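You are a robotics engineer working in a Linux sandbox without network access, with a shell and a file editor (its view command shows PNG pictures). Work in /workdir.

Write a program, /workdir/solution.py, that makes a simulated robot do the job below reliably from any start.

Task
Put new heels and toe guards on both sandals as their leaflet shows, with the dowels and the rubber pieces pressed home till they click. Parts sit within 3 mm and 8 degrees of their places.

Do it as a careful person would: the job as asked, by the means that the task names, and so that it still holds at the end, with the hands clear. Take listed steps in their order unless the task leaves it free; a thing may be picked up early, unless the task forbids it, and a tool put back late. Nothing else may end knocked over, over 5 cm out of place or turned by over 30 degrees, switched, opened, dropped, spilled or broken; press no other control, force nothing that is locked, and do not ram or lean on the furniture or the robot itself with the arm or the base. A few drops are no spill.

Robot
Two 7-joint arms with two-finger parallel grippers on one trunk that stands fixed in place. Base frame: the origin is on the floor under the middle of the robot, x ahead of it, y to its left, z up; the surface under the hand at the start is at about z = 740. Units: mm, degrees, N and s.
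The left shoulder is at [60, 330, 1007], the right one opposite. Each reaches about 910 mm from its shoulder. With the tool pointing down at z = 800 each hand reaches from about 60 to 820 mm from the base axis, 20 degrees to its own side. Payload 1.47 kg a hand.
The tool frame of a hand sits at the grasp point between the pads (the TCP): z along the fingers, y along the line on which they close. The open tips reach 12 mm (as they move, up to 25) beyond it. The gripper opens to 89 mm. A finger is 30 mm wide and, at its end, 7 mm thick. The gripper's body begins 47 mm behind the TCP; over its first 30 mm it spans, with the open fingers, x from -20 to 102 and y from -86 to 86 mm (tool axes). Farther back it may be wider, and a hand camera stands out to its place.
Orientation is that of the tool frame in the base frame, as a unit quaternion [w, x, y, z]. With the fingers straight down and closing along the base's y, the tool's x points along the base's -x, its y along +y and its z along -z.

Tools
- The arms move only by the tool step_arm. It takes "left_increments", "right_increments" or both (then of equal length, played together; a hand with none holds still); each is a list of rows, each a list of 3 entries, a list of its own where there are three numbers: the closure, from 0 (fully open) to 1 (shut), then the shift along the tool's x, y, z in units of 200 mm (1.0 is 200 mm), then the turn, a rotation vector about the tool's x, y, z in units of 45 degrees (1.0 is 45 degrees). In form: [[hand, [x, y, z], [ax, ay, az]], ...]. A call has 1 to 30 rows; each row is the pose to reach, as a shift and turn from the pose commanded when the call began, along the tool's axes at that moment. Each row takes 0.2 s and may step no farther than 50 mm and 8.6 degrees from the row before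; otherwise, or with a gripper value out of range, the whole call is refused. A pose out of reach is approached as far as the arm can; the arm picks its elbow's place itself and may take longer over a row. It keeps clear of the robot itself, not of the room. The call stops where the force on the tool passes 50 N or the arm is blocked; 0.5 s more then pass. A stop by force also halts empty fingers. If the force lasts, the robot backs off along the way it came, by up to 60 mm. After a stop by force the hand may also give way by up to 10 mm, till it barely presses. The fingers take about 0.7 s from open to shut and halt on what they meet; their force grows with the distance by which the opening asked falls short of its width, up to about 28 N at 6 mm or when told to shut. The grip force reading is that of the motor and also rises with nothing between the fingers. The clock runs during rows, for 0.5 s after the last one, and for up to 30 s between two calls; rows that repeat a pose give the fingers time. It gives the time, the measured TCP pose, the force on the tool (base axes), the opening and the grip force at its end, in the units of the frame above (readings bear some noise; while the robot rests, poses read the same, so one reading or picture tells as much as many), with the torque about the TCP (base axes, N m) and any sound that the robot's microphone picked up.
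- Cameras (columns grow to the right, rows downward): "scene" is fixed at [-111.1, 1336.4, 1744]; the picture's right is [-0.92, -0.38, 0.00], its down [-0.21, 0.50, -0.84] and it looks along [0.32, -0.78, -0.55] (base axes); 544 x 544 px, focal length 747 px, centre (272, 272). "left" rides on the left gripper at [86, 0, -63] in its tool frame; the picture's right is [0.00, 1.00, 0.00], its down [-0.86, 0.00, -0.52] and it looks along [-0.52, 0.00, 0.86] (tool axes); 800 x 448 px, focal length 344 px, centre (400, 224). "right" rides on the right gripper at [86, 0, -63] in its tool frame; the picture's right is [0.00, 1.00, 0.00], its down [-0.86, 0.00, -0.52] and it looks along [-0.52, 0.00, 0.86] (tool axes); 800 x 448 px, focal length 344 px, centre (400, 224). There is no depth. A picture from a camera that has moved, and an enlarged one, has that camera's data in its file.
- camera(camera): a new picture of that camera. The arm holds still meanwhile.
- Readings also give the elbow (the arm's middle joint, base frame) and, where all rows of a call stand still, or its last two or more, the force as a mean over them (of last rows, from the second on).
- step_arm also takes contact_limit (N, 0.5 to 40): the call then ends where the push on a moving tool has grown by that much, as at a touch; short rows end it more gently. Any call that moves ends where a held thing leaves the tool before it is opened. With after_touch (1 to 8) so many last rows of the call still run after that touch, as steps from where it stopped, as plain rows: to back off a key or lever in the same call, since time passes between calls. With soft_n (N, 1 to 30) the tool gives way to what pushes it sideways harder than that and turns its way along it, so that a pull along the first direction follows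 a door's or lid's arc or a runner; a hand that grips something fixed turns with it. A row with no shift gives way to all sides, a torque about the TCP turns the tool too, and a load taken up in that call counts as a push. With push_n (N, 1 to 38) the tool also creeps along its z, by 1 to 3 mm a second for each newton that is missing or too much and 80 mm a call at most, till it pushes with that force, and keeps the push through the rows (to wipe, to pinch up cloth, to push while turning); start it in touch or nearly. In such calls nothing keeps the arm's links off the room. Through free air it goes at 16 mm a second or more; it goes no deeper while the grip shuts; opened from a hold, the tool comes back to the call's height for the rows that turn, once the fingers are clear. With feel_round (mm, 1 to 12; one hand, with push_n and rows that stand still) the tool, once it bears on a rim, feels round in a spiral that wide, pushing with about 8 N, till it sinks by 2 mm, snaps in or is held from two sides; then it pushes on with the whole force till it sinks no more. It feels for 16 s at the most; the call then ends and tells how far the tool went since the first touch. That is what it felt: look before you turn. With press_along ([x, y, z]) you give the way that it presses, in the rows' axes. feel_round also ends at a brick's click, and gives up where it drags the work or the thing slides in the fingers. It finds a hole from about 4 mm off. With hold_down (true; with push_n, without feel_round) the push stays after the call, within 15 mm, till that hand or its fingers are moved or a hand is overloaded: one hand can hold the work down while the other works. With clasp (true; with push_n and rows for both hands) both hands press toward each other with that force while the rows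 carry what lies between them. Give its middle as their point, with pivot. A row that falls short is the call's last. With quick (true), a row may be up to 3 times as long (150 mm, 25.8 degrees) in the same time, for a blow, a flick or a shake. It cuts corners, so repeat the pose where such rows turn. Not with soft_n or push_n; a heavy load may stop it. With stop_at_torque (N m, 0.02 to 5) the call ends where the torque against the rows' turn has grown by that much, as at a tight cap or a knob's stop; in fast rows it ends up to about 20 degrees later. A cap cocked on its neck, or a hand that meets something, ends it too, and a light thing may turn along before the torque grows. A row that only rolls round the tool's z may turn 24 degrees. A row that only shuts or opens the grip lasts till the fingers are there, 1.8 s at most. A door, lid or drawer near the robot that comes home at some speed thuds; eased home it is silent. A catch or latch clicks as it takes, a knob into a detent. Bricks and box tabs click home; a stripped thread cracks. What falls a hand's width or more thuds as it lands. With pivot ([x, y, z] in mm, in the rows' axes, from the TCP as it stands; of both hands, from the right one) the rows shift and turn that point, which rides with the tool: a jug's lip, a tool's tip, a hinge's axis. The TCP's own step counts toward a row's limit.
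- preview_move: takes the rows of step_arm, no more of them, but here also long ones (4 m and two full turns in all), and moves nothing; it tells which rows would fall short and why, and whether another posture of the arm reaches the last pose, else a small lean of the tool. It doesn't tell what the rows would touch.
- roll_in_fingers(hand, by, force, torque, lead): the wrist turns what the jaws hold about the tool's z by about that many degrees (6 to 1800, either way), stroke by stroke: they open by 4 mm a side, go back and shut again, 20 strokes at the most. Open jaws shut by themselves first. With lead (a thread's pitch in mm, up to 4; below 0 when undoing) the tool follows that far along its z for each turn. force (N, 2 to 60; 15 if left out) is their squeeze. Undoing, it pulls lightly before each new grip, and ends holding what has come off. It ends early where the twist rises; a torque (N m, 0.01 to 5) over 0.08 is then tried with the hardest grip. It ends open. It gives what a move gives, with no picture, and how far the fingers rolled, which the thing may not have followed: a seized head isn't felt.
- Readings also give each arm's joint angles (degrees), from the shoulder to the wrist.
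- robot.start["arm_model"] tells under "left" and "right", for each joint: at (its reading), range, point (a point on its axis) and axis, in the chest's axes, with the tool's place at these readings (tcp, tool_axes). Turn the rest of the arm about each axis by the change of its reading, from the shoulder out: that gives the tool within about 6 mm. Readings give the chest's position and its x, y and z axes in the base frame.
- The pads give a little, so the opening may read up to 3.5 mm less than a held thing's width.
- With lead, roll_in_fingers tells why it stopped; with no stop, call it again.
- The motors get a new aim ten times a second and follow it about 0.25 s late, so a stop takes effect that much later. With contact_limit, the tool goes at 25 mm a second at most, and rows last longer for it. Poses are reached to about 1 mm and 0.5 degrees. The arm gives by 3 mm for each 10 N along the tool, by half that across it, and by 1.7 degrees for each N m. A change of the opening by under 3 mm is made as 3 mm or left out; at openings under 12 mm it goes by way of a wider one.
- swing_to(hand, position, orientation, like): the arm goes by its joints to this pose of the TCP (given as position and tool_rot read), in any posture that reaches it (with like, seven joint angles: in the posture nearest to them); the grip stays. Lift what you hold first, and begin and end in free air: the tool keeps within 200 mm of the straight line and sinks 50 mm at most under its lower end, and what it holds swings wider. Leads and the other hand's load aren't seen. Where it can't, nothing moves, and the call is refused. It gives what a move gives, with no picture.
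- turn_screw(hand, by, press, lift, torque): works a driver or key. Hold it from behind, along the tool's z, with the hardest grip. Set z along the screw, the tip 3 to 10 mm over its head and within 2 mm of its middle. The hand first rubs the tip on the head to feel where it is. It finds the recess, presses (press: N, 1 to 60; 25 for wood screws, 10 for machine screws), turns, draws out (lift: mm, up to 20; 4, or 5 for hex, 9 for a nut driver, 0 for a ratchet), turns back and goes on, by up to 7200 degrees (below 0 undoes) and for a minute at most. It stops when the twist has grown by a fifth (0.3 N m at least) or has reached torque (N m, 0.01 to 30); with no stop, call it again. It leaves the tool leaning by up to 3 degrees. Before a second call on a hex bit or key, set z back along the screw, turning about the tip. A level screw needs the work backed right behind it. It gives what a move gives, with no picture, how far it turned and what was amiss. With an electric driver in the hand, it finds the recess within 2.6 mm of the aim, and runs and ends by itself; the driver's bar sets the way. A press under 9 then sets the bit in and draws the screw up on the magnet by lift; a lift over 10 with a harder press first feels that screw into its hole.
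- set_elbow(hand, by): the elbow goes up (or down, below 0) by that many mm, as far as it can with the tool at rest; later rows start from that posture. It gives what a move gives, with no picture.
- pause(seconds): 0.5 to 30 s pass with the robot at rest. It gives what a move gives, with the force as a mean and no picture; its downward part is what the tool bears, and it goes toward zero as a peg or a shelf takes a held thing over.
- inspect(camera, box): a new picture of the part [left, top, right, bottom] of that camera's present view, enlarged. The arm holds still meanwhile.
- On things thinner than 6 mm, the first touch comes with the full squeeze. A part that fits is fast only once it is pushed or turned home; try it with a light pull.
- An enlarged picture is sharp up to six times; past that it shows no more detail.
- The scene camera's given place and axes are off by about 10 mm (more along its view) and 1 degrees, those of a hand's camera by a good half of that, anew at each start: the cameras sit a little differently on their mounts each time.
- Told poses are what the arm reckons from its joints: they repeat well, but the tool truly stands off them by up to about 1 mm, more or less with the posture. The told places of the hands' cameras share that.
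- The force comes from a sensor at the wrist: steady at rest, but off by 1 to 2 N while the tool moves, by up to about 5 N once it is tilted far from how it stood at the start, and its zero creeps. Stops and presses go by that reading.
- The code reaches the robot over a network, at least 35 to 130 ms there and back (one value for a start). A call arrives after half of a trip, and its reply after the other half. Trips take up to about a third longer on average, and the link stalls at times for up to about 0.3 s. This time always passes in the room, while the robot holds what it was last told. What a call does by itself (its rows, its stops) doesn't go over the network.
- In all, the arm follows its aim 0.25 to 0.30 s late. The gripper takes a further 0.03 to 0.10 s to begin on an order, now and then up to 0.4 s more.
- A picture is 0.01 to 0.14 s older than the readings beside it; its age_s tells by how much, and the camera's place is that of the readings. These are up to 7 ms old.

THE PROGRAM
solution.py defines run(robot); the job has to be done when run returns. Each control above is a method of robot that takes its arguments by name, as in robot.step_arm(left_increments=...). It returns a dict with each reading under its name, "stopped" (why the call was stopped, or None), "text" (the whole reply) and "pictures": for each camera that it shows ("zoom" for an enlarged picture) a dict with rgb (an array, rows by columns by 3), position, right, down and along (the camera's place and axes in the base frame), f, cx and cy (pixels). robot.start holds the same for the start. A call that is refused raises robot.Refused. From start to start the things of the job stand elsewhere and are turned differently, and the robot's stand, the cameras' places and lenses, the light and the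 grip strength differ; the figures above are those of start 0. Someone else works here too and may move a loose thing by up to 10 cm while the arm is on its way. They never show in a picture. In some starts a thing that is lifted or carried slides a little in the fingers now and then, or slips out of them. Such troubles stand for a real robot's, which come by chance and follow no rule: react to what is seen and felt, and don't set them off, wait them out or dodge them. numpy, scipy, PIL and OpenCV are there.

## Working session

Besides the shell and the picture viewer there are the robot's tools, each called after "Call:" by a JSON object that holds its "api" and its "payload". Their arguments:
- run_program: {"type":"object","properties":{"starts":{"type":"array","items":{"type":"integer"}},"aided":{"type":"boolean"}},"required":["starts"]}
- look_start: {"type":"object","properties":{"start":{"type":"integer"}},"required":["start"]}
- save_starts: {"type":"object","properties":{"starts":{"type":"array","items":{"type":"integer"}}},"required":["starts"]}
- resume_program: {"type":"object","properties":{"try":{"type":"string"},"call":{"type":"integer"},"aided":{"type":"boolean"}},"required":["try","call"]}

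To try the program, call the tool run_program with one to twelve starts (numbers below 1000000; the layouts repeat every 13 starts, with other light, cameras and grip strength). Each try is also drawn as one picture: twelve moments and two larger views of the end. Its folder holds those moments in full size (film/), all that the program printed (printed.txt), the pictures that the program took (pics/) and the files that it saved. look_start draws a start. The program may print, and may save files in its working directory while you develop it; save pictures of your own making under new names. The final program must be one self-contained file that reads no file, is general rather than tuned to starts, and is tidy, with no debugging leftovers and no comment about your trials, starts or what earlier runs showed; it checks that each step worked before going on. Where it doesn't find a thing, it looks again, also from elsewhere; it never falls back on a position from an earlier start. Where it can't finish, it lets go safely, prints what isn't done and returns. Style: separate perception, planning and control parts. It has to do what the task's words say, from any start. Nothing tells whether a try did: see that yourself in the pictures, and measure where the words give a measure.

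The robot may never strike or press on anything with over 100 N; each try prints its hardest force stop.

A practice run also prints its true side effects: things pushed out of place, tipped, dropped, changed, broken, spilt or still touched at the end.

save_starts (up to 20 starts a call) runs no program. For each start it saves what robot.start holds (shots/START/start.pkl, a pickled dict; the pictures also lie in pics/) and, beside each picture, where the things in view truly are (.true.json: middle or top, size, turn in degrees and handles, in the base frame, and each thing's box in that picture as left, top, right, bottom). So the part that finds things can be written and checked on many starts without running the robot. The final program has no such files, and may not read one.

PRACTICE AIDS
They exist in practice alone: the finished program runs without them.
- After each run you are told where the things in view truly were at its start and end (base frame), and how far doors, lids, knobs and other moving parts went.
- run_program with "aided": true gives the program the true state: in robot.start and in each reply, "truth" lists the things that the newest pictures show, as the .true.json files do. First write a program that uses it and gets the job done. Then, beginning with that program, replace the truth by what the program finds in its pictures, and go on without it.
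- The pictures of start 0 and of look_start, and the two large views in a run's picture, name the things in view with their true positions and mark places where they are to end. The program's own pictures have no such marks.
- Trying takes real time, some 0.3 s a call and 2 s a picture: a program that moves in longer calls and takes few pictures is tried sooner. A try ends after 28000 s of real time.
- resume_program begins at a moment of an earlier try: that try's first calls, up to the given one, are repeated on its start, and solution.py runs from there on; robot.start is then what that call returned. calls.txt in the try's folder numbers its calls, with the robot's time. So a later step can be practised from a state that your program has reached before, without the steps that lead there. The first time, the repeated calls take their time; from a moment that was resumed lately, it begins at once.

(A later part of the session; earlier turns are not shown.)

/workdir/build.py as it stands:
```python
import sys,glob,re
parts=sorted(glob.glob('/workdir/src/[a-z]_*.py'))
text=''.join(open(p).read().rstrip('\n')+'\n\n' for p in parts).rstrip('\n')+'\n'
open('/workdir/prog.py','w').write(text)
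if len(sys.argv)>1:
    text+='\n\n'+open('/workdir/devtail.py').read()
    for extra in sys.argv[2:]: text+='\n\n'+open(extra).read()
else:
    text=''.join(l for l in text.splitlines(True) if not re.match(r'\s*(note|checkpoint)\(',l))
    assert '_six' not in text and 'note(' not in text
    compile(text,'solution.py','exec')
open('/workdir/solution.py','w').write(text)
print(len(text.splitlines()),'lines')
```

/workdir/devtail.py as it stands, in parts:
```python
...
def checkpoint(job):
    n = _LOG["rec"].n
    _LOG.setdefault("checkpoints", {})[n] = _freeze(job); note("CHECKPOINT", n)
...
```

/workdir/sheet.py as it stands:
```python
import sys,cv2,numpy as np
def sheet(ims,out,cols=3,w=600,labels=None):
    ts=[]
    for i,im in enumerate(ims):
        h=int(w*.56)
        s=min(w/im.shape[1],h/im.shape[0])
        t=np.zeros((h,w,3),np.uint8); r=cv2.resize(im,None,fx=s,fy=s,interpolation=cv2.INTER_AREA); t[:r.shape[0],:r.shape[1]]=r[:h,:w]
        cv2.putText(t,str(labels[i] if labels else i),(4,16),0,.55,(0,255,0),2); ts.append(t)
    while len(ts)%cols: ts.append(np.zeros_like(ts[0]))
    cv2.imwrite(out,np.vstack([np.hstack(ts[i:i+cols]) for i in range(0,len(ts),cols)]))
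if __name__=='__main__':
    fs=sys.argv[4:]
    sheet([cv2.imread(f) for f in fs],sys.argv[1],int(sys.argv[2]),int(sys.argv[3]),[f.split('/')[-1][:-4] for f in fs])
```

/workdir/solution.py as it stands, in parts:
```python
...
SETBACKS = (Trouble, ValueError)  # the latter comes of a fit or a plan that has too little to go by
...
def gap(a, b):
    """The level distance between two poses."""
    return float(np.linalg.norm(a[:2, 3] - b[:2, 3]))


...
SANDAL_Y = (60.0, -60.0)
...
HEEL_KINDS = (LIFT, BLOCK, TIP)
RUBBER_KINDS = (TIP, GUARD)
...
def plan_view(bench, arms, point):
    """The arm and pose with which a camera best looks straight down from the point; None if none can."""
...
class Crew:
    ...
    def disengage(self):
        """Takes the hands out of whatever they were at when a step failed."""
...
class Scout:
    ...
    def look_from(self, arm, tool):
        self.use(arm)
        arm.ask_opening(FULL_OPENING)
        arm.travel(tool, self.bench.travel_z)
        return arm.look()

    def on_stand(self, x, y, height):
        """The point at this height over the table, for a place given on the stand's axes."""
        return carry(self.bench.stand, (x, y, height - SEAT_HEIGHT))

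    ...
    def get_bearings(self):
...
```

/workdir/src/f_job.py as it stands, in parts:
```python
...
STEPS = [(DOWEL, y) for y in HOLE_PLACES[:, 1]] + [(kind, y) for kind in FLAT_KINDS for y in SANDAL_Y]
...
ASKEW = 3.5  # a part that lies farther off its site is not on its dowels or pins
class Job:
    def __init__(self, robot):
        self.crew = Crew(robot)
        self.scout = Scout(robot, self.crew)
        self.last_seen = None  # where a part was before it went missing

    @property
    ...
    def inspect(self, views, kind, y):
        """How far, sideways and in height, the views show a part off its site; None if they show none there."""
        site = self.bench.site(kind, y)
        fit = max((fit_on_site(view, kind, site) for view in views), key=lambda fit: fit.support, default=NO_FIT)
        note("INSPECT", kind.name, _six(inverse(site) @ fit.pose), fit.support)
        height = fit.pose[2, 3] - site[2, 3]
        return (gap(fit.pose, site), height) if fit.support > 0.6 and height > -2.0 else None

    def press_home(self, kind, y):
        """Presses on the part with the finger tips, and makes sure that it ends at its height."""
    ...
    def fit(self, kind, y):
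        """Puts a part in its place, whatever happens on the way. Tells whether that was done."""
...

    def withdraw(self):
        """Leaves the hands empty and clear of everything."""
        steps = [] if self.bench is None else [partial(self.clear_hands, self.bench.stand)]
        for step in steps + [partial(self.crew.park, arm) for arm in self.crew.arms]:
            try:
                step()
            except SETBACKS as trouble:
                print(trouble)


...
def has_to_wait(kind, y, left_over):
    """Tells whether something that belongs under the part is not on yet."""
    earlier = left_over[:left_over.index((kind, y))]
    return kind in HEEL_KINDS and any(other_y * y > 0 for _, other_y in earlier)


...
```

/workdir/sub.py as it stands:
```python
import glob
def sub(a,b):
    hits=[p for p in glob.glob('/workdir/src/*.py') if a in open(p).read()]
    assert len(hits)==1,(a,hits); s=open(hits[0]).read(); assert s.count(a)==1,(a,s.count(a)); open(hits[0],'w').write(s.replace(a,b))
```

Call:
{"api": "run_program", "payload": {"starts": [104,105,106,107,108,109,110,111,112,113,114,115], "aided": false}}

```text
start 104: the program ran to its end; ended at 606 s after 354 calls; force stops 0; side effects: none; picture: runs/026_start104/film.png
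truly, at the start (base frame, mm): heel lift middle [288.0, 224.0, 744.0], turned -175.0 degrees; heel block middle [456.0, 162.0, 755.0], turned 76.0 degrees; heel lift middle [375.0, 205.0, 744.0], turned -89.0 degrees; heel block middle [554.0, 141.0, 755.0], turned -158.0 degrees; dowel middle [287.0, 84.0, 773.0], turned -107.0 degrees; dowel middle [274.0, 41.0, 773.0], turned -107.0 degrees; heel tip middle [467.0, -194.0, 745.0], turned 81.0 degrees; toe guard middle [254.0, -150.0, 745.0], turned -116.0 degrees; dowel middle [261.0, -3.0, 773.0], turned -107.0 degrees; dowel middle [248.0, -46.0, 773.0], turned -107.0 degrees; heel tip middle [565.0, -199.0, 745.0], turned 15.0 degrees; toe guard middle [377.0, -165.0, 745.0], turned -108.0 degrees; phone middle [410.0, 350.0, 779.0], turned -90.0 degrees; foam cover middle [480.0, 315.0, 766.0], turned -90.0 degrees; microphone middle [480.0, 395.0, 786.0], turned -90.0 degrees; upper pole middle [550.0, 305.0, 781.0], turned -90.0 degrees
truly, at the end (base frame, mm): heel lift middle [378.0, -71.0, 819.0], turned -90.0 degrees; heel block middle [379.0, 49.0, 838.0], turned -91.0 degrees; heel lift middle [379.0, 49.0, 819.0], turned -91.0 degrees; heel block middle [378.0, -70.0, 838.0], turned -89.0 degrees; dowel middle [380.0, -81.0, 831.0], turned -90.0 degrees; dowel middle [380.0, -59.0, 831.0], turned -90.0 degrees; heel tip middle [379.0, 50.0, 859.0], turned -90.0 degrees; toe guard middle [559.0, -70.0, 858.0], turned -90.0 degrees; heel tip middle [379.0, -70.0, 859.0], turned -90.0 degrees; toe guard middle [560.0, 50.0, 858.0], turned -90.0 degrees; ring light parts board middle [480.0, 350.0, 752.0], turned -90.0 degrees; foam cover middle [480.0, 315.0, 766.0], turned -90.0 degrees
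heel lift on the left sandal: the fingers shut to 0.0 mm, not to 56.2
heel block on the left sandal: it left the fingers
All parts are on.

start 105: the program ran to its end; ended at 665 s after 384 calls; force stops 0; side effects: none; picture: runs/026_start105/film.png
truly, at the start (base frame, mm): heel lift middle [409.0, 156.0, 744.0], turned -111.0 degrees; heel block middle [502.0, 147.0, 755.0], turned -82.0 degrees; heel lift middle [414.0, 245.0, 744.0], turned 16.0 degrees; heel block middle [649.0, 149.0, 755.0], turned 63.0 degrees; dowel middle [379.0, 59.0, 773.0], turned -104.0 degrees; dowel middle [368.0, 15.0, 773.0], turned -104.0 degrees; heel tip middle [541.0, -199.0, 745.0], turned -105.0 degrees; toe guard middle [427.0, -142.0, 745.0], turned -93.0 degrees; dowel middle [357.0, -28.0, 773.0], turned -104.0 degrees; dowel middle [346.0, -72.0, 773.0], turned -104.0 degrees; heel tip middle [662.0, -207.0, 745.0], turned 156.0 degrees; toe guard middle [462.0, -232.0, 745.0], turned 85.0 degrees; dowel block middle [362.0, -7.0, 751.0], turned -104.0 degrees; battery pack middle [400.0, 350.0, 751.0], turned -90.0 degrees; phone middle [510.0, 350.0, 779.0], turned -90.0 degrees; foam cover middle [580.0, 315.0, 766.0], turned -90.0 degrees
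truly, at the end (base frame, mm): heel lift middle [478.0, 50.0, 819.0], turned -90.0 degrees; heel block middle [479.0, 50.0, 838.0], turned -90.0 degrees; heel lift middle [478.0, -70.0, 819.0], turned -90.0 degrees; heel block middle [479.0, -70.0, 838.0], turned -91.0 degrees; heel tip middle [479.0, 50.0, 859.0], turned -90.0 degrees; toe guard middle [660.0, 50.0, 858.0], turned -90.0 degrees; heel tip middle [479.0, -70.0, 859.0], turned -90.0 degrees; toe guard middle [659.0, -70.0, 858.0], turned -90.0 degrees; phone middle [510.0, 350.0, 779.0], turned -90.0 degrees; ring light base middle [540.0, 550.0, 756.0], turned -90.0 degrees; battery pack middle [400.0, 350.0, 751.0], turned -90.0 degrees; lower pole middle [650.0, 395.0, 789.0], turned -90.0 degrees; ring light parts board middle [580.0, 350.0, 752.0], turned -90.0 degrees; foam cover middle [580.0, 315.0, 766.0], turned -90.0 degrees; upper pole middle [650.0, 305.0, 781.0], turned -90.0 degrees; ring light leaflet middle [834.0, 550.0, 873.0], turned -90.0 degrees
heel tip on the right sandal: it left the fingers
All parts are on.

start 106: the program ran to its end; ended at 658 s after 384 calls; force stops 0; side effects: none; picture: runs/026_start106/film.png
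truly, at the start (base frame, mm): heel lift middle [379.0, 217.0, 744.0], turned 148.0 degrees; heel block middle [592.0, 195.0, 755.0], turned 135.0 degrees; heel lift middle [433.0, 131.0, 744.0], turned -78.0 degrees; heel block middle [682.0, 188.0, 755.0], turned -150.0 degrees; dowel middle [339.0, 90.0, 773.0], turned -88.0 degrees; dowel middle [340.0, 45.0, 773.0], turned -88.0 degrees; heel tip middle [694.0, -233.0, 745.0], turned -1.0 degrees; toe guard middle [525.0, -217.0, 745.0], turned 176.0 degrees; dowel middle [342.0, 0.0, 773.0], turned -88.0 degrees; dowel middle [343.0, -45.0, 773.0], turned -88.0 degrees; heel tip middle [449.0, -179.0, 745.0], turned 147.0 degrees; toe guard middle [598.0, -209.0, 745.0], turned -123.0 degrees; dowel block middle [341.0, 22.0, 751.0], turned -88.0 degrees; phone middle [510.0, 350.0, 779.0], turned -90.0 degrees; battery pack middle [400.0, 350.0, 751.0], turned -90.0 degrees; foam cover middle [580.0, 315.0, 766.0], turned -90.0 degrees
truly, at the end (base frame, mm): heel lift middle [478.0, -70.0, 819.0], turned -90.0 degrees; heel block middle [478.0, -71.0, 838.0], turned -89.0 degrees; heel lift middle [478.0, 50.0, 819.0], turned -90.0 degrees; heel block middle [478.0, 49.0, 838.0], turned -90.0 degrees; dowel middle [480.0, -81.0, 831.0], turned -90.0 degrees; dowel middle [480.0, -59.0, 831.0], turned -89.0 degrees; heel tip middle [479.0, -70.0, 859.0], turned -89.0 degrees; toe guard middle [660.0, 50.0, 858.0], turned -90.0 degrees; heel tip middle [479.0, 50.0, 859.0], turned -90.0 degrees; toe guard middle [659.0, -70.0, 858.0], turned -90.0 degrees; microphone middle [580.0, 395.0, 786.0], turned -90.0 degrees; phone middle [510.0, 350.0, 779.0], turned -90.0 degrees; ring light base middle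 [540.0, 550.0, 756.0], turned -90.0 degrees; battery pack middle [400.0, 350.0, 751.0], turned -90.0 degrees; lower pole middle [650.0, 395.0, 789.0], turned -90.0 degrees; ring light parts board middle [580.0, 350.0, 752.0], turned -90.0 degrees
toe guard on the left sandal: it left the fingers
toe guard on the right sandal: the fingers shut to 0.0 mm, not to 32.6
All parts are on.

start 107: the program ran to its end; ended at 598 s after 343 calls; force stops 0; side effects: none; picture: runs/026_start107/film.png
truly, at the start (base frame, mm): heel lift middle [255.0, 199.0, 744.0], turned -8.0 degrees; heel block middle [482.0, 148.0, 755.0], turned 5.0 degrees; heel lift middle [379.0, 177.0, 744.0], turned -39.0 degrees; heel block middle [563.0, 202.0, 755.0], turned -173.0 degrees; dowel middle [318.0, 78.0, 773.0], turned -91.0 degrees; dowel middle [317.0, 33.0, 773.0], turned -91.0 degrees; heel tip middle [405.0, -239.0, 745.0], turned -154.0 degrees; toe guard middle [236.0, -128.0, 745.0], turned -98.0 degrees; dowel middle [316.0, -12.0, 773.0], turned -91.0 degrees; dowel middle [315.0, -57.0, 773.0], turned -91.0 degrees; heel tip middle [587.0, -197.0, 745.0], turned 40.0 degrees; toe guard middle [497.0, -188.0, 745.0], turned -83.0 degrees; phone middle [410.0, 350.0, 779.0], turned -90.0 degrees; dowel block middle [316.0, 10.0, 751.0], turned -91.0 degrees; foam cover middle [480.0, 315.0, 766.0], turned -90.0 degrees; battery pack middle [300.0, 350.0, 751.0], turned -90.0 degrees
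truly, at the end (base frame, mm): heel lift middle [378.0, -71.0, 819.0], turned -90.0 degrees; heel block middle [378.0, -70.0, 838.0], turned -90.0 degrees; heel lift middle [378.0, 49.0, 819.0], turned -90.0 degrees; heel block middle [378.0, 51.0, 838.0], turned -91.0 degrees; dowel middle [380.0, -81.0, 831.0], turned -120.0 degrees; dowel middle [380.0, -59.0, 831.0], turned -165.0 degrees; heel tip middle [379.0, 50.0, 859.0], turned -90.0 degrees; toe guard middle [559.0, -70.0, 858.0], turned -90.0 degrees; dowel middle [380.0, 39.0, 831.0], turned -90.0 degrees; dowel middle [380.0, 61.0, 831.0], turned -135.0 degrees; heel tip middle [379.0, -70.0, 859.0], turned -90.0 degrees; toe guard middle [560.0, 50.0, 858.0], turned -90.0 degrees; microphone middle [480.0, 395.0, 786.0], turned -90.0 degrees; ring light base middle [440.0, 550.0, 756.0], turned -90.0 degrees; lower pole middle [550.0, 395.0, 789.0], turned -90.0 degrees; phone middle [410.0, 350.0, 779.0], turned -90.0 degrees
heel block on the right sandal: the fingers shut to 0.0 mm, not to 52.2
All parts are on.

start 108: the program ran to its end; ended at 780 s after 432 calls; force stops 0; side effects: none; picture: runs/026_start108/film.png
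truly, at the start (base frame, mm): heel lift middle [293.0, 190.0, 744.0], turned -168.0 degrees; heel block middle [314.0, 276.0, 755.0], turned -95.0 degrees; heel lift middle [392.0, 253.0, 744.0], turned -90.0 degrees; heel block middle [493.0, 219.0, 755.0], turned -14.0 degrees; dowel middle [294.0, 97.0, 773.0], turned -86.0 degrees; dowel middle [298.0, 52.0, 773.0], turned -86.0 degrees; heel tip middle [381.0, -164.0, 745.0], turned 6.0 degrees; toe guard middle [276.0, -119.0, 745.0], turned -1.0 degrees; dowel middle [301.0, 7.0, 773.0], turned -86.0 degrees; dowel middle [305.0, -38.0, 773.0], turned -86.0 degrees; heel tip middle [469.0, -132.0, 745.0], turned 152.0 degrees; toe guard middle [378.0, -94.0, 745.0], turned 44.0 degrees; phone middle [410.0, 400.0, 779.0], turned -90.0 degrees; foam cover middle [480.0, 365.0, 766.0], turned -90.0 degrees; upper pole middle [550.0, 355.0, 781.0], turned -90.0 degrees; microphone middle [480.0, 445.0, 786.0], turned -90.0 degrees
truly, at the end (base frame, mm): heel lift middle [378.0, 100.0, 819.0], turned -90.0 degrees; heel block middle [378.0, 101.0, 838.0], turned -90.0 degrees; heel lift middle [379.0, -20.0, 819.0], turned -90.0 degrees; heel block middle [379.0, -20.0, 838.0], turned -90.0 degrees; dowel middle [380.0, -31.0, 831.0], turned -89.0 degrees; dowel middle [380.0, -9.0, 831.0], turned -90.0 degrees; heel tip middle [379.0, -20.0, 859.0], turned -90.0 degrees; toe guard middle [560.0, 100.0, 858.0], turned -90.0 degrees; dowel middle [380.0, 89.0, 831.0], turned -90.0 degrees; dowel middle [380.0, 111.0, 831.0], turned -90.0 degrees; heel tip middle [379.0, 100.0, 859.0], turned -90.0 degrees; toe guard middle [559.0, -20.0, 858.0], turned -90.0 degrees; microphone middle [480.0, 445.0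, 786.0], turned -90.0 degrees; phone middle [410.0, 400.0, 779.0], turned -90.0 degrees; lower pole middle [550.0, 445.0, 789.0], turned -90.0 degrees; foam cover middle [480.0, 365.0, 766.0], turned -90.0 degrees
heel lift on the right sandal: the fingers shut to 0.0 mm, not to 56.2
heel block on the left sandal: it left the fingers
heel block on the right sandal: it left the fingers
All parts are on.

start 109: the program ran to its end; ended at 534 s after 321 calls; force stops 0; side effects: none; picture: runs/026_start109/film.png
truly, at the start (base frame, mm): heel lift middle [274.0, 200.0, 744.0], turned 146.0 degrees; heel block middle [434.0, 188.0, 755.0], turned -91.0 degrees; heel lift middle [359.0, 160.0, 744.0], turned -89.0 degrees; heel block middle [573.0, 168.0, 755.0], turned -13.0 degrees; dowel middle [240.0, 63.0, 773.0], turned -94.0 degrees; dowel middle [237.0, 18.0, 773.0], turned -94.0 degrees; heel tip middle [403.0, -169.0, 745.0], turned -63.0 degrees; toe guard middle [251.0, -148.0, 745.0], turned 101.0 degrees; dowel middle [234.0, -27.0, 773.0], turned -94.0 degrees; dowel middle [231.0, -72.0, 773.0], turned -94.0 degrees; heel tip middle [566.0, -180.0, 745.0], turned -26.0 degrees; toe guard middle [323.0, -146.0, 745.0], turned -2.0 degrees; foam cover middle [480.0, 315.0, 766.0], turned -90.0 degrees; phone middle [410.0, 350.0, 779.0], turned -90.0 degrees; upper pole middle [550.0, 305.0, 781.0], turned -90.0 degrees; microphone middle [480.0, 395.0, 786.0], turned -90.0 degrees
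truly, at the end (base frame, mm): heel lift middle [378.0, 50.0, 819.0], turned -90.0 degrees; heel block middle [378.0, 50.0, 838.0], turned -90.0 degrees; heel lift middle [378.0, -71.0, 819.0], turned -90.0 degrees; heel block middle [378.0, -70.0, 838.0], turned -90.0 degrees; dowel middle [380.0, -81.0, 831.0], turned -90.0 degrees; dowel middle [380.0, -59.0, 831.0], turned -90.0 degrees; heel tip middle [379.0, -70.0, 859.0], turned -90.0 degrees; toe guard middle [560.0, 50.0, 858.0], turned -90.0 degrees; dowel middle [380.0, 39.0, 831.0], turned -90.0 degrees; dowel middle [380.0, 61.0, 831.0], turned -90.0 degrees; heel tip middle [379.0, 50.0, 859.0], turned -90.0 degrees; toe guard middle [559.0, -70.0, 858.0], turned -90.0 degrees; microphone middle [480.0, 395.0, 786.0], turned -90.0 degrees; ring light base middle [440.0, 550.0, 756.0], turned -90.0 degrees; lower pole middle [550.0, 395.0, 789.0], turned -90.0 degrees; phone middle [410.0, 350.0, 779.0], turned -90.0 degrees
heel tip on the left sandal: the fingers shut to 0.0 mm, not to 49.3
All parts are on.

start 110: the program ran to its end; ended at 609 s after 350 calls; force stops 0; side effects: none; picture: runs/026_start110/film.png
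truly, at the start (base frame, mm): heel lift middle [311.0, 53.0, 744.0], turned 71.0 degrees; heel block middle [421.0, 50.0, 755.0], turned -122.0 degrees; heel lift middle [302.0, 151.0, 744.0], turned -147.0 degrees; heel block middle [509.0, 54.0, 755.0], turned -85.0 degrees; dowel middle [281.0, -21.0, 773.0], turned -78.0 degrees; dowel middle [291.0, -65.0, 773.0], turned -78.0 degrees; heel tip middle [431.0, -300.0, 745.0], turned -149.0 degrees; toe guard middle [290.0, -293.0, 745.0], turned -155.0 degrees; dowel middle [300.0, -109.0, 773.0], turned -78.0 degrees; dowel middle [310.0, -153.0, 773.0], turned -78.0 degrees; heel tip middle [529.0, -291.0, 745.0], turned -140.0 degrees; toe guard middle [358.0, -264.0, 745.0], turned -91.0 degrees; dowel block middle [296.0, -87.0, 751.0], turned -78.0 degrees; phone middle [410.0, 250.0, 779.0], turned -90.0 degrees; foam cover middle [480.0, 215.0, 766.0], turned -90.0 degrees; upper pole middle [550.0, 205.0, 781.0], turned -90.0 degrees
truly, at the end (base frame, mm): heel lift middle [378.0, -50.0, 819.0], turned -90.0 degrees; heel block middle [379.0, -51.0, 838.0], turned -90.0 degrees; heel lift middle [378.0, -170.0, 819.0], turned -90.0 degrees; heel block middle [379.0, -170.0, 838.0], turned -90.0 degrees; dowel middle [380.0, -181.0, 831.0], turned -90.0 degrees; dowel middle [380.0, -159.0, 831.0], turned -90.0 degrees; heel tip middle [379.0, -170.0, 859.0], turned -91.0 degrees; toe guard middle [559.0, -170.0, 858.0], turned -90.0 degrees; heel tip middle [379.0, -50.0, 859.0], turned -90.0 degrees; toe guard middle [559.0, -50.0, 858.0], turned -90.0 degrees; ring light base middle [440.0, 450.0, 756.0], turned -90.0 degrees; microphone middle [480.0, 295.0, 786.0], turned -90.0 degrees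; lower pole middle [550.0, 295.0, 789.0], turned -90.0 degrees; phone middle [410.0, 250.0, 779.0], turned -90.0 degrees; ring light parts board middle [480.0, 250.0, 752.0], turned -90.0 degrees; foam cover middle [480.0, 215.0, 766.0], turned -90.0 degrees
heel lift on the left sandal: it left the fingers
All parts are on.

start 111: the program ran to its end; ended at 549 s after 320 calls; force stops 0; side effects: none; picture: runs/026_start111/film.png
truly, at the start (base frame, mm): heel lift middle [288.0, 195.0, 744.0], turned -5.0 degrees; heel block middle [599.0, 174.0, 755.0], turned 64.0 degrees; heel lift middle [413.0, 206.0, 744.0], turned -115.0 degrees; heel block middle [623.0, 266.0, 755.0], turned -161.0 degrees; dowel middle [338.0, 109.0, 773.0], turned -92.0 degrees; dowel middle [337.0, 64.0, 773.0], turned -92.0 degrees; heel tip middle [444.0, -113.0, 745.0], turned 6.0 degrees; toe guard middle [362.0, -167.0, 745.0], turned -1.0 degrees; dowel middle [335.0, 19.0, 773.0], turned -92.0 degrees; dowel middle [334.0, -26.0, 773.0], turned -92.0 degrees; heel tip middle [562.0, -160.0, 745.0], turned 62.0 degrees; toe guard middle [290.0, -88.0, 745.0], turned -87.0 degrees; phone middle [460.0, 400.0, 779.0], turned -90.0 degrees; dowel block middle [336.0, 42.0, 751.0], turned -92.0 degrees; foam cover middle [530.0, 365.0, 766.0], turned -90.0 degrees; battery pack middle [350.0, 400.0, 751.0], turned -90.0 degrees
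truly, at the end (base frame, mm): heel lift middle [428.0, -20.0, 819.0], turned -91.0 degrees; heel block middle [429.0, 99.0, 838.0], turned -90.0 degrees; heel lift middle [428.0, 100.0, 819.0], turned -90.0 degrees; heel block middle [429.0, -21.0, 838.0], turned -91.0 degrees; dowel middle [430.0, -31.0, 831.0], turned -90.0 degrees; dowel middle [430.0, -9.0, 831.0], turned -90.0 degrees; heel tip middle [429.0, -20.0, 859.0], turned -90.0 degrees; toe guard middle [610.0, 100.0, 858.0], turned -90.0 degrees; dowel middle [430.0, 89.0, 831.0], turned -90.0 degrees; dowel middle [430.0, 111.0, 831.0], turned -90.0 degrees; heel tip middle [429.0, 100.0, 859.0], turned -90.0 degrees; toe guard middle [609.0, -20.0, 858.0], turned -90.0 degrees; microphone middle [530.0, 445.0, 786.0], turned -90.0 degrees; phone middle [460.0, 400.0, 779.0], turned -90.0 degrees; lower pole middle [600.0, 445.0, 789.0], turned -90.0 degrees; ring light base middle [490.0, 600.0, 756.0], turned -90.0 degrees
All parts are on.

start 112: the program ran to its end; ended at 763 s after 407 calls; force stops 0; side effects: none; picture: runs/026_start112/film.png
truly, at the start (base frame, mm): heel lift middle [297.0, 138.0, 744.0], turned 92.0 degrees; heel block middle [447.0, 193.0, 755.0], turned 112.0 degrees; heel lift middle [327.0, 247.0, 744.0], turned -177.0 degrees; heel block middle [546.0, 137.0, 755.0], turned 129.0 degrees; dowel middle [288.0, 52.0, 773.0], turned -97.0 degrees; dowel middle [283.0, 7.0, 773.0], turned -97.0 degrees; heel tip middle [627.0, -229.0, 745.0], turned 98.0 degrees; toe guard middle [448.0, -182.0, 745.0], turned 40.0 degrees; dowel middle [277.0, -38.0, 773.0], turned -97.0 degrees; dowel middle [271.0, -82.0, 773.0], turned -97.0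 degrees; heel tip middle [532.0, -148.0, 745.0], turned -117.0 degrees; toe guard middle [551.0, -219.0, 745.0], turned -169.0 degrees; phone middle [410.0, 350.0, 779.0], turned -90.0 degrees; foam cover middle [480.0, 315.0, 766.0], turned -90.0 degrees; upper pole middle [550.0, 305.0, 781.0], turned -90.0 degrees; microphone middle [480.0, 395.0, 786.0], turned -90.0 degrees
truly, at the end (base frame, mm): heel lift middle [379.0, 50.0, 819.0], turned -90.0 degrees; heel block middle [379.0, 50.0, 838.0], turned -90.0 degrees; heel lift middle [378.0, -71.0, 819.0], turned -91.0 degrees; heel block middle [379.0, -70.0, 838.0], turned -90.0 degrees; heel tip middle [379.0, 50.0, 859.0], turned -90.0 degrees; toe guard middle [559.0, -70.0, 858.0], turned -90.0 degrees; heel tip middle [379.0, -70.0, 859.0], turned -90.0 degrees; toe guard middle [560.0, 50.0, 858.0], turned -90.0 degrees; microphone middle [480.0, 395.0, 786.0], turned -90.0 degrees; ring light base middle [440.0, 550.0, 756.0], turned -90.0 degrees; lower pole middle [550.0, 395.0, 789.0], turned -90.0 degrees; phone middle [410.0, 350.0, 779.0], turned -90.0 degrees; ring light parts board middle [480.0, 350.0, 752.0], turned -90.0 degrees; foam cover middle [480.0, 315.0, 766.0], turned -90.0 degrees; upper pole middle [550.0, 305.0, 781.0], turned -90.0 degrees; ring light leaflet middle [734.0, 550.0, 873.0], turned -90.0 degrees
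heel tip on the right sandal: it left the fingers
heel tip on the right sandal: it left the fingers
All parts are on.

start 113: the program ran to its end; ended at 528 s after 318 calls; force stops 0; side effects: none; picture: runs/026_start113/film.png
truly, at the start (base frame, mm): heel lift middle [301.0, 238.0, 744.0], turned 65.0 degrees; heel block middle [263.0, 154.0, 755.0], turned -77.0 degrees; heel lift middle [349.0, 148.0, 744.0], turned -135.0 degrees; heel block middle [453.0, 181.0, 755.0], turned -29.0 degrees; dowel middle [274.0, 65.0, 773.0], turned -89.0 degrees; dowel middle [275.0, 20.0, 773.0], turned -89.0 degrees; heel tip middle [457.0, -217.0, 745.0], turned -25.0 degrees; toe guard middle [242.0, -155.0, 745.0], turned 36.0 degrees; dowel middle [276.0, -25.0, 773.0], turned -89.0 degrees; dowel middle [277.0, -70.0, 773.0], turned -89.0 degrees; heel tip middle [543.0, -191.0, 745.0], turned 16.0 degrees; toe guard middle [327.0, -185.0, 745.0], turned -174.0 degrees; phone middle [410.0, 350.0, 779.0], turned -90.0 degrees; foam cover middle [480.0, 315.0, 766.0], turned -90.0 degrees; upper pole middle [550.0, 305.0, 781.0], turned -90.0 degrees; microphone middle [480.0, 395.0, 786.0], turned -90.0 degrees
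truly, at the end (base frame, mm): heel lift middle [378.0, 50.0, 819.0], turned -90.0 degrees; heel block middle [378.0, -70.0, 838.0], turned -90.0 degrees; heel lift middle [378.0, -70.0, 819.0], turned -90.0 degrees; heel block middle [379.0, 49.0, 838.0], turned -90.0 degrees; dowel middle [380.0, -81.0, 831.0], turned -89.0 degrees; dowel middle [380.0, -59.0, 831.0], turned -90.0 degrees; heel tip middle [379.0, 50.0, 859.0], turned -90.0 degrees; toe guard middle [559.0, -70.0, 858.0], turned -91.0 degrees; dowel middle [380.0, 39.0, 831.0], turned -90.0 degrees; dowel middle [380.0, 61.0, 831.0], turned -90.0 degrees; heel tip middle [379.0, -70.0, 859.0], turned -90.0 degrees; toe guard middle [559.0, 50.0, 858.0], turned -91.0 degrees; microphone middle [480.0, 395.0, 786.0], turned -90.0 degrees; ring light base middle [440.0, 550.0, 756.0], turned -90.0 degrees; lower pole middle [550.0, 395.0, 789.0], turned -90.0 degrees; phone middle [410.0, 350.0, 779.0], turned -90.0 degrees
All parts are on.

start 114: the program ran to its end; ended at 685 s after 370 calls; force stops 0; side effects: none; picture: runs/026_start114/film.png
truly, at the start (base frame, mm): heel lift middle [413.0, 109.0, 744.0], turned -138.0 degrees; heel block middle [555.0, 119.0, 755.0], turned 125.0 degrees; heel lift middle [439.0, 203.0, 744.0], turned -84.0 degrees; heel block middle [708.0, 104.0, 755.0], turned 108.0 degrees; dowel middle [425.0, 7.0, 773.0], turned -90.0 degrees; dowel middle [425.0, -38.0, 773.0], turned -90.0 degrees; heel tip middle [685.0, -199.0, 745.0], turned 52.0 degrees; toe guard middle [426.0, -190.0, 745.0], turned -149.0 degrees; dowel middle [425.0, -83.0, 773.0], turned -90.0 degrees; dowel middle [425.0, -128.0, 773.0], turned -90.0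 degrees; heel tip middle [638.0, -284.0, 745.0], turned 40.0 degrees; toe guard middle [512.0, -253.0, 745.0], turned -149.0 degrees; battery pack middle [450.0, 300.0, 751.0], turned -90.0 degrees; phone middle [560.0, 300.0, 779.0], turned -90.0 degrees; dowel block middle [425.0, -60.0, 751.0], turned -90.0 degrees; foam cover middle [630.0, 265.0, 766.0], turned -90.0 degrees
truly, at the end (base frame, mm): heel lift middle [528.0, -1.0, 819.0], turned -90.0 degrees; heel block middle [529.0, 0.0, 838.0], turned -90.0 degrees; heel lift middle [528.0, -121.0, 819.0], turned -89.0 degrees; heel block middle [528.0, -120.0, 838.0], turned -89.0 degrees; dowel middle [530.0, -131.0, 831.0], turned -90.0 degrees; dowel middle [530.0, -109.0, 831.0], turned -90.0 degrees; heel tip middle [529.0, -120.0, 859.0], turned -90.0 degrees; toe guard middle [709.0, -120.0, 858.0], turned -90.0 degrees; dowel middle [530.0, -11.0, 831.0], turned -90.0 degrees; dowel middle [530.0, 11.0, 831.0], turned -65.0 degrees; ring light base middle [590.0, 500.0, 756.0], turned -90.0 degrees; phone arm middle [456.0, 691.0, 753.0], turned -90.0 degrees; phone middle [560.0, 300.0, 779.0], turned -90.0 degrees; microphone middle [630.0, 345.0, 786.0], turned -90.0 degrees; battery pack middle [450.0, 300.0, 751.0], turned -90.0 degrees; lower pole middle [700.0, 345.0, 789.0], turned -90.0 degrees
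heel lift on the right sandal: it left the fingers
heel lift on the right sandal: it left the fingers
All parts are on.

start 115: the program ran to its end; ended at 581 s after 327 calls; force stops 0; side effects: none; picture: runs/026_start115/film.png
truly, at the start (base frame, mm): heel lift middle [263.0, 295.0, 744.0], turned 97.0 degrees; heel block middle [412.0, 199.0, 755.0], turned 41.0 degrees; heel lift middle [300.0, 200.0, 744.0], turned -21.0 degrees; heel block middle [537.0, 200.0, 755.0], turned 87.0 degrees; dowel middle [290.0, 70.0, 773.0], turned -89.0 degrees; dowel middle [291.0, 25.0, 773.0], turned -89.0 degrees; heel tip middle [487.0, -157.0, 745.0], turned 85.0 degrees; toe guard middle [248.0, -133.0, 745.0], turned -146.0 degrees; dowel middle [292.0, -20.0, 773.0], turned -89.0 degrees; dowel middle [293.0, -65.0, 773.0], turned -89.0 degrees; heel tip middle [564.0, -160.0, 745.0], turned 158.0 degrees; toe guard middle [326.0, -130.0, 745.0], turned -92.0 degrees; dowel block middle [291.0, 2.0, 751.0], turned -89.0 degrees; phone middle [410.0, 400.0, 779.0], turned -90.0 degrees; foam cover middle [480.0, 365.0, 766.0], turned -90.0 degrees; battery pack middle [300.0, 400.0, 751.0], turned -90.0 degrees
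truly, at the end (base frame, mm): heel lift middle [379.0, -20.0, 819.0], turned -90.0 degrees; heel block middle [378.0, -20.0, 838.0], turned -90.0 degrees; heel lift middle [379.0, 101.0, 819.0], turned -90.0 degrees; heel block middle [378.0, 101.0, 838.0], turned -91.0 degrees; dowel middle [380.0, -9.0, 831.0], turned -90.0 degrees; dowel middle [380.0, 89.0, 831.0], turned -90.0 degrees; heel tip middle [379.0, -20.0, 859.0], turned -90.0 degrees; toe guard middle [559.0, -20.0, 858.0], turned -90.0 degrees; dowel middle [380.0, 111.0, 831.0], turned -90.0 degrees; dowel middle [380.0, -31.0, 831.0], turned -90.0 degrees; toe guard middle [560.0, 100.0, 858.0], turned -90.0 degrees; ring light leaflet middle [734.0, 600.0, 873.0], turned -90.0 degrees
All parts are on.
```

```bash
cd /workdir && ls runs/026_start114 runs/026_start114/film | head -30; python3 -c "
import cv2;print(cv2.imread('runs/026_start114/film.png').shape)"; grep -n -i -E "left the tool|thud" runs/026_start11[24]/calls.txt | cut -c1-200 | head; head -c 600 runs/026_start112/calls.txt
```

```text
runs/026_start114:
calls.txt
film
film.png
pics
printed.txt
solution.py

runs/026_start114/film:
00_0s.png
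01_30s.png
02_57s.png
03_103s.png
04_130s.png
05_163s.png
06_206s.png
07_256s.png
08_326s.png
09_451s.png
10_561s.png
11_685s.png
(1000, 1280, 3)
1 4.3 s step_arm
2 6.9 s step_arm
3 7.0 s camera
4 10.4 s step_arm
5 10.5 s camera
6 15.6 s step_arm
7 15.7 s camera
8 20.9 s step_arm
9 20.9 s camera
10 24.4 s step_arm
11 24.5 s camera
12 29.7 s step_arm
13 29.8 s camera
14 33.9 s step_arm
15 34.0 s camera
16 39.0 s step_arm
17 40.3 s set_elbow
18 44.5 s step_arm
19 44.6 s camera
20 48.1 s step_arm
21 48.2 s camera
22 53.3 s step_arm
23 53.4 s camera
24 58.7 s step_arm
25 58.8 s camera
26 62.2 s step_arm
27 62.3 s camera
28 67.6 s step_arm
29 67.7 s camera
30 71.8 s step_arm
31 71.9 s camera
32 82.0 s step_arm
33 87.6 s step_arm
34 89.1 s se
```

View /workdir/runs/026_start114/film.png

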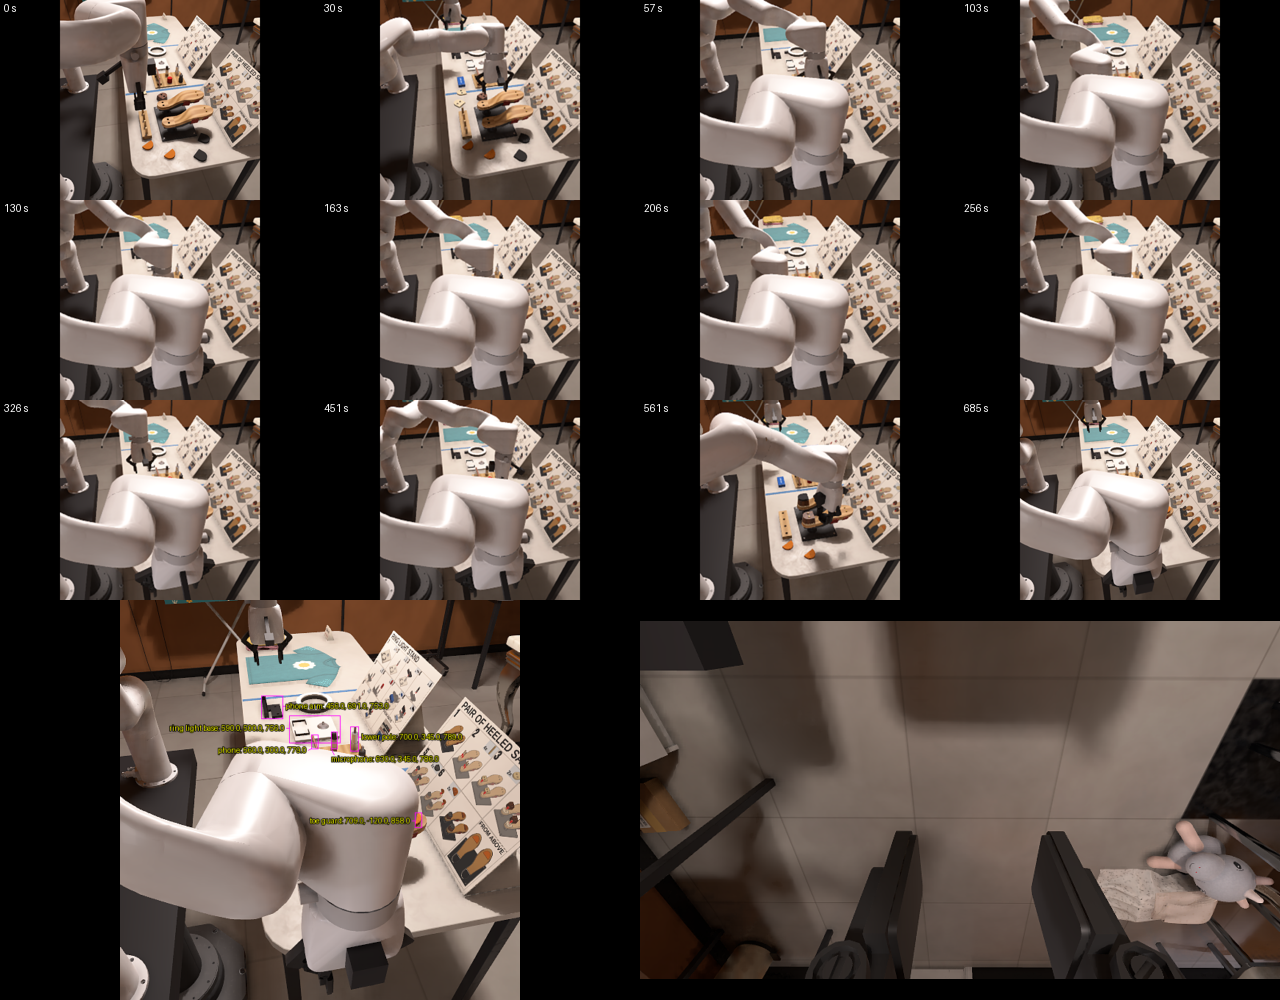

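```bash
cd /workdir && cat > lastpics.py <<'E'
import glob,cv2,sys
from sheet import sheet
ims=[];labs=[]
ks=[int(k) for k in sys.argv[1].split(',')]
for run in sys.argv[2:]:
    for d in sorted(glob.glob('/workdir/runs/'+run)):
        fs=sorted(glob.glob(d+'/pics/*.png'),key=lambda f:int(f.split('/')[-1].split('_')[0]))
        for k in ks: ims.append(cv2.imread(fs[-k])); labs.append(d.split('start')[-1]+' '+fs[-k].split('/')[-1][:-4])
cols=min(len(ims),3)
sheet(ims,'/tmp/o.png',cols,1590//cols,labs)
E
python3 lastpics.py 7,4,1 026_start114 026_start115
```

```text
(no output)
```

View /tmp/o.png

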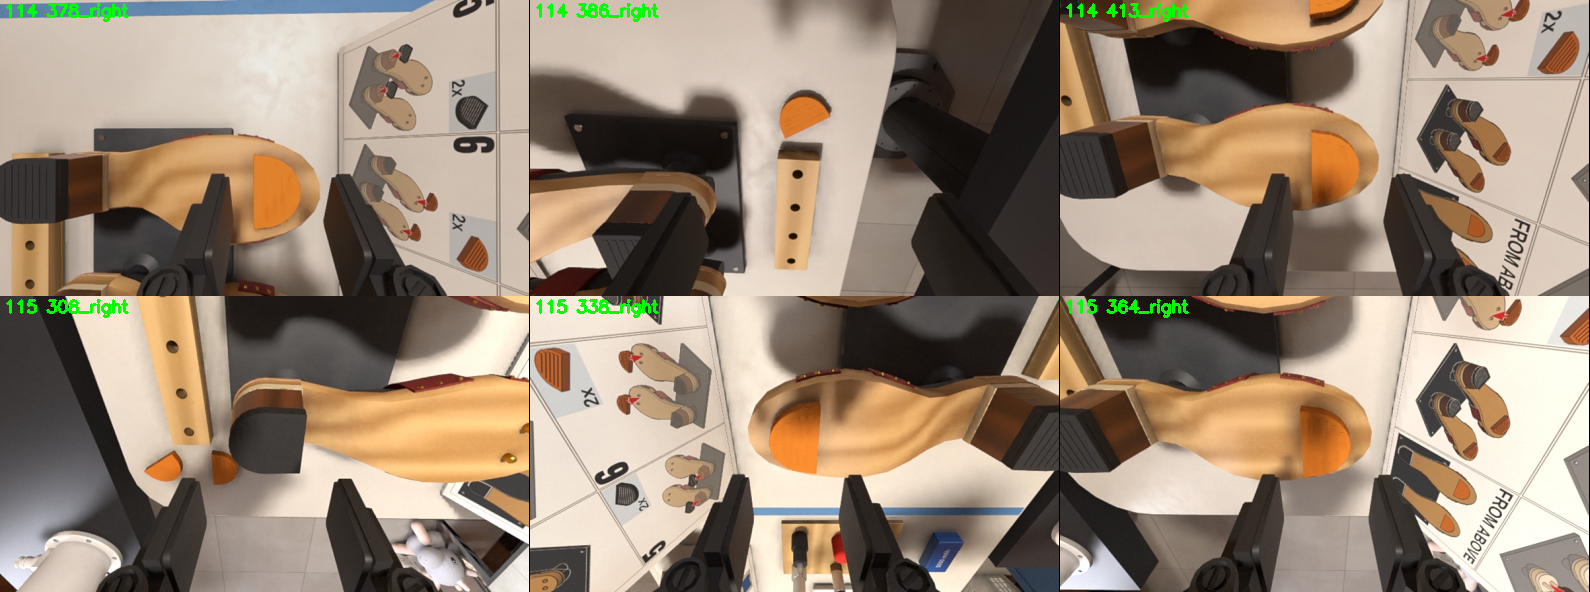

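```bash
cd /workdir && cp -r src old/src_026 && python3 - <<'E'
from sub import sub
sub('''        self.last_seen = None  # where a part was before it went missing
''','''        self.left_over = list(STEPS)
        self.last_seen = None  # where a part was before it went missing
''')
s=open('src/f_job.py').read()
a=s.index('    def withdraw(self)')
s=s[:a]+'''    def has_to_wait(self, kind, y):
        """Tells whether something that belongs under the part is not on yet."""
        earlier = self.left_over[:self.left_over.index((kind, y))]
        return kind in HEEL_KINDS and any(other_y * y > 0 for _, other_y in earlier)

    def work(self):
        """Goes through the steps that are left, in the leaflet's order."""
        for kind, y in list(self.left_over):
            checkpoint(self)
            if not self.has_to_wait(kind, y) and self.fit(kind, y):
                self.left_over.remove((kind, y))

    def review(self):
        """Makes sure, by a last look and in doubt by touch, that the rubber pieces are still home."""
        bench = self.bench
        outlook = plan_view(bench, self.crew.arms, self.scout.on_stand(85, 0, 330))
        views = [self.scout.look_from(*outlook)] if outlook else []
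        for kind, y in product(RUBBER_KINDS, SANDAL_Y):
            off = self.inspect(views, kind, y)
            if (kind, y) in self.left_over or (off and off[0] < ASKEW and off[1] < 3.5):
                continue
            try:
                self.press_home(kind, y)
            except Trouble as trouble:
                print("%s: %s" % (name_of(kind, y), trouble))
                self.crew.disengage()
                site = bench.site(kind, y)
                bench.fitted = [part for part in bench.fitted if part.kind is not kind or gap(part.pose, site) > 25.0]
                self.left_over.append((kind, y))

    def withdraw(self):
        """Leaves the hands empty and clear of everything."""
        steps = [] if self.bench is None else [partial(self.clear_hands, self.bench.stand)]
        for step in steps + [partial(self.crew.park, arm) for arm in self.crew.arms]:
            try:
                step()
            except SETBACKS as trouble:
                print(trouble)


def name_of(kind, y):
    return "%s on the %s sandal" % (kind.name, "left" if y > 0 else "right")


def run(robot):
    job = Job(robot)
    try:
        job.scout.get_bearings()
        job.work()
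        job.review()
        job.work()
    except SETBACKS as trouble:
        print(trouble)
    job.withdraw()
    print("Not done: " + ", ".join(name_of(*step) for step in job.left_over) if job.left_over else "All parts are on.")
'''
open('src/f_job.py','w').write(s)
E
python3 build.py; python3 lint.py; awk 'length>120{print FNR": "$0}' solution.py; python3 build.py dev
```

```text
2264 lines
once: []
2372 lines
```

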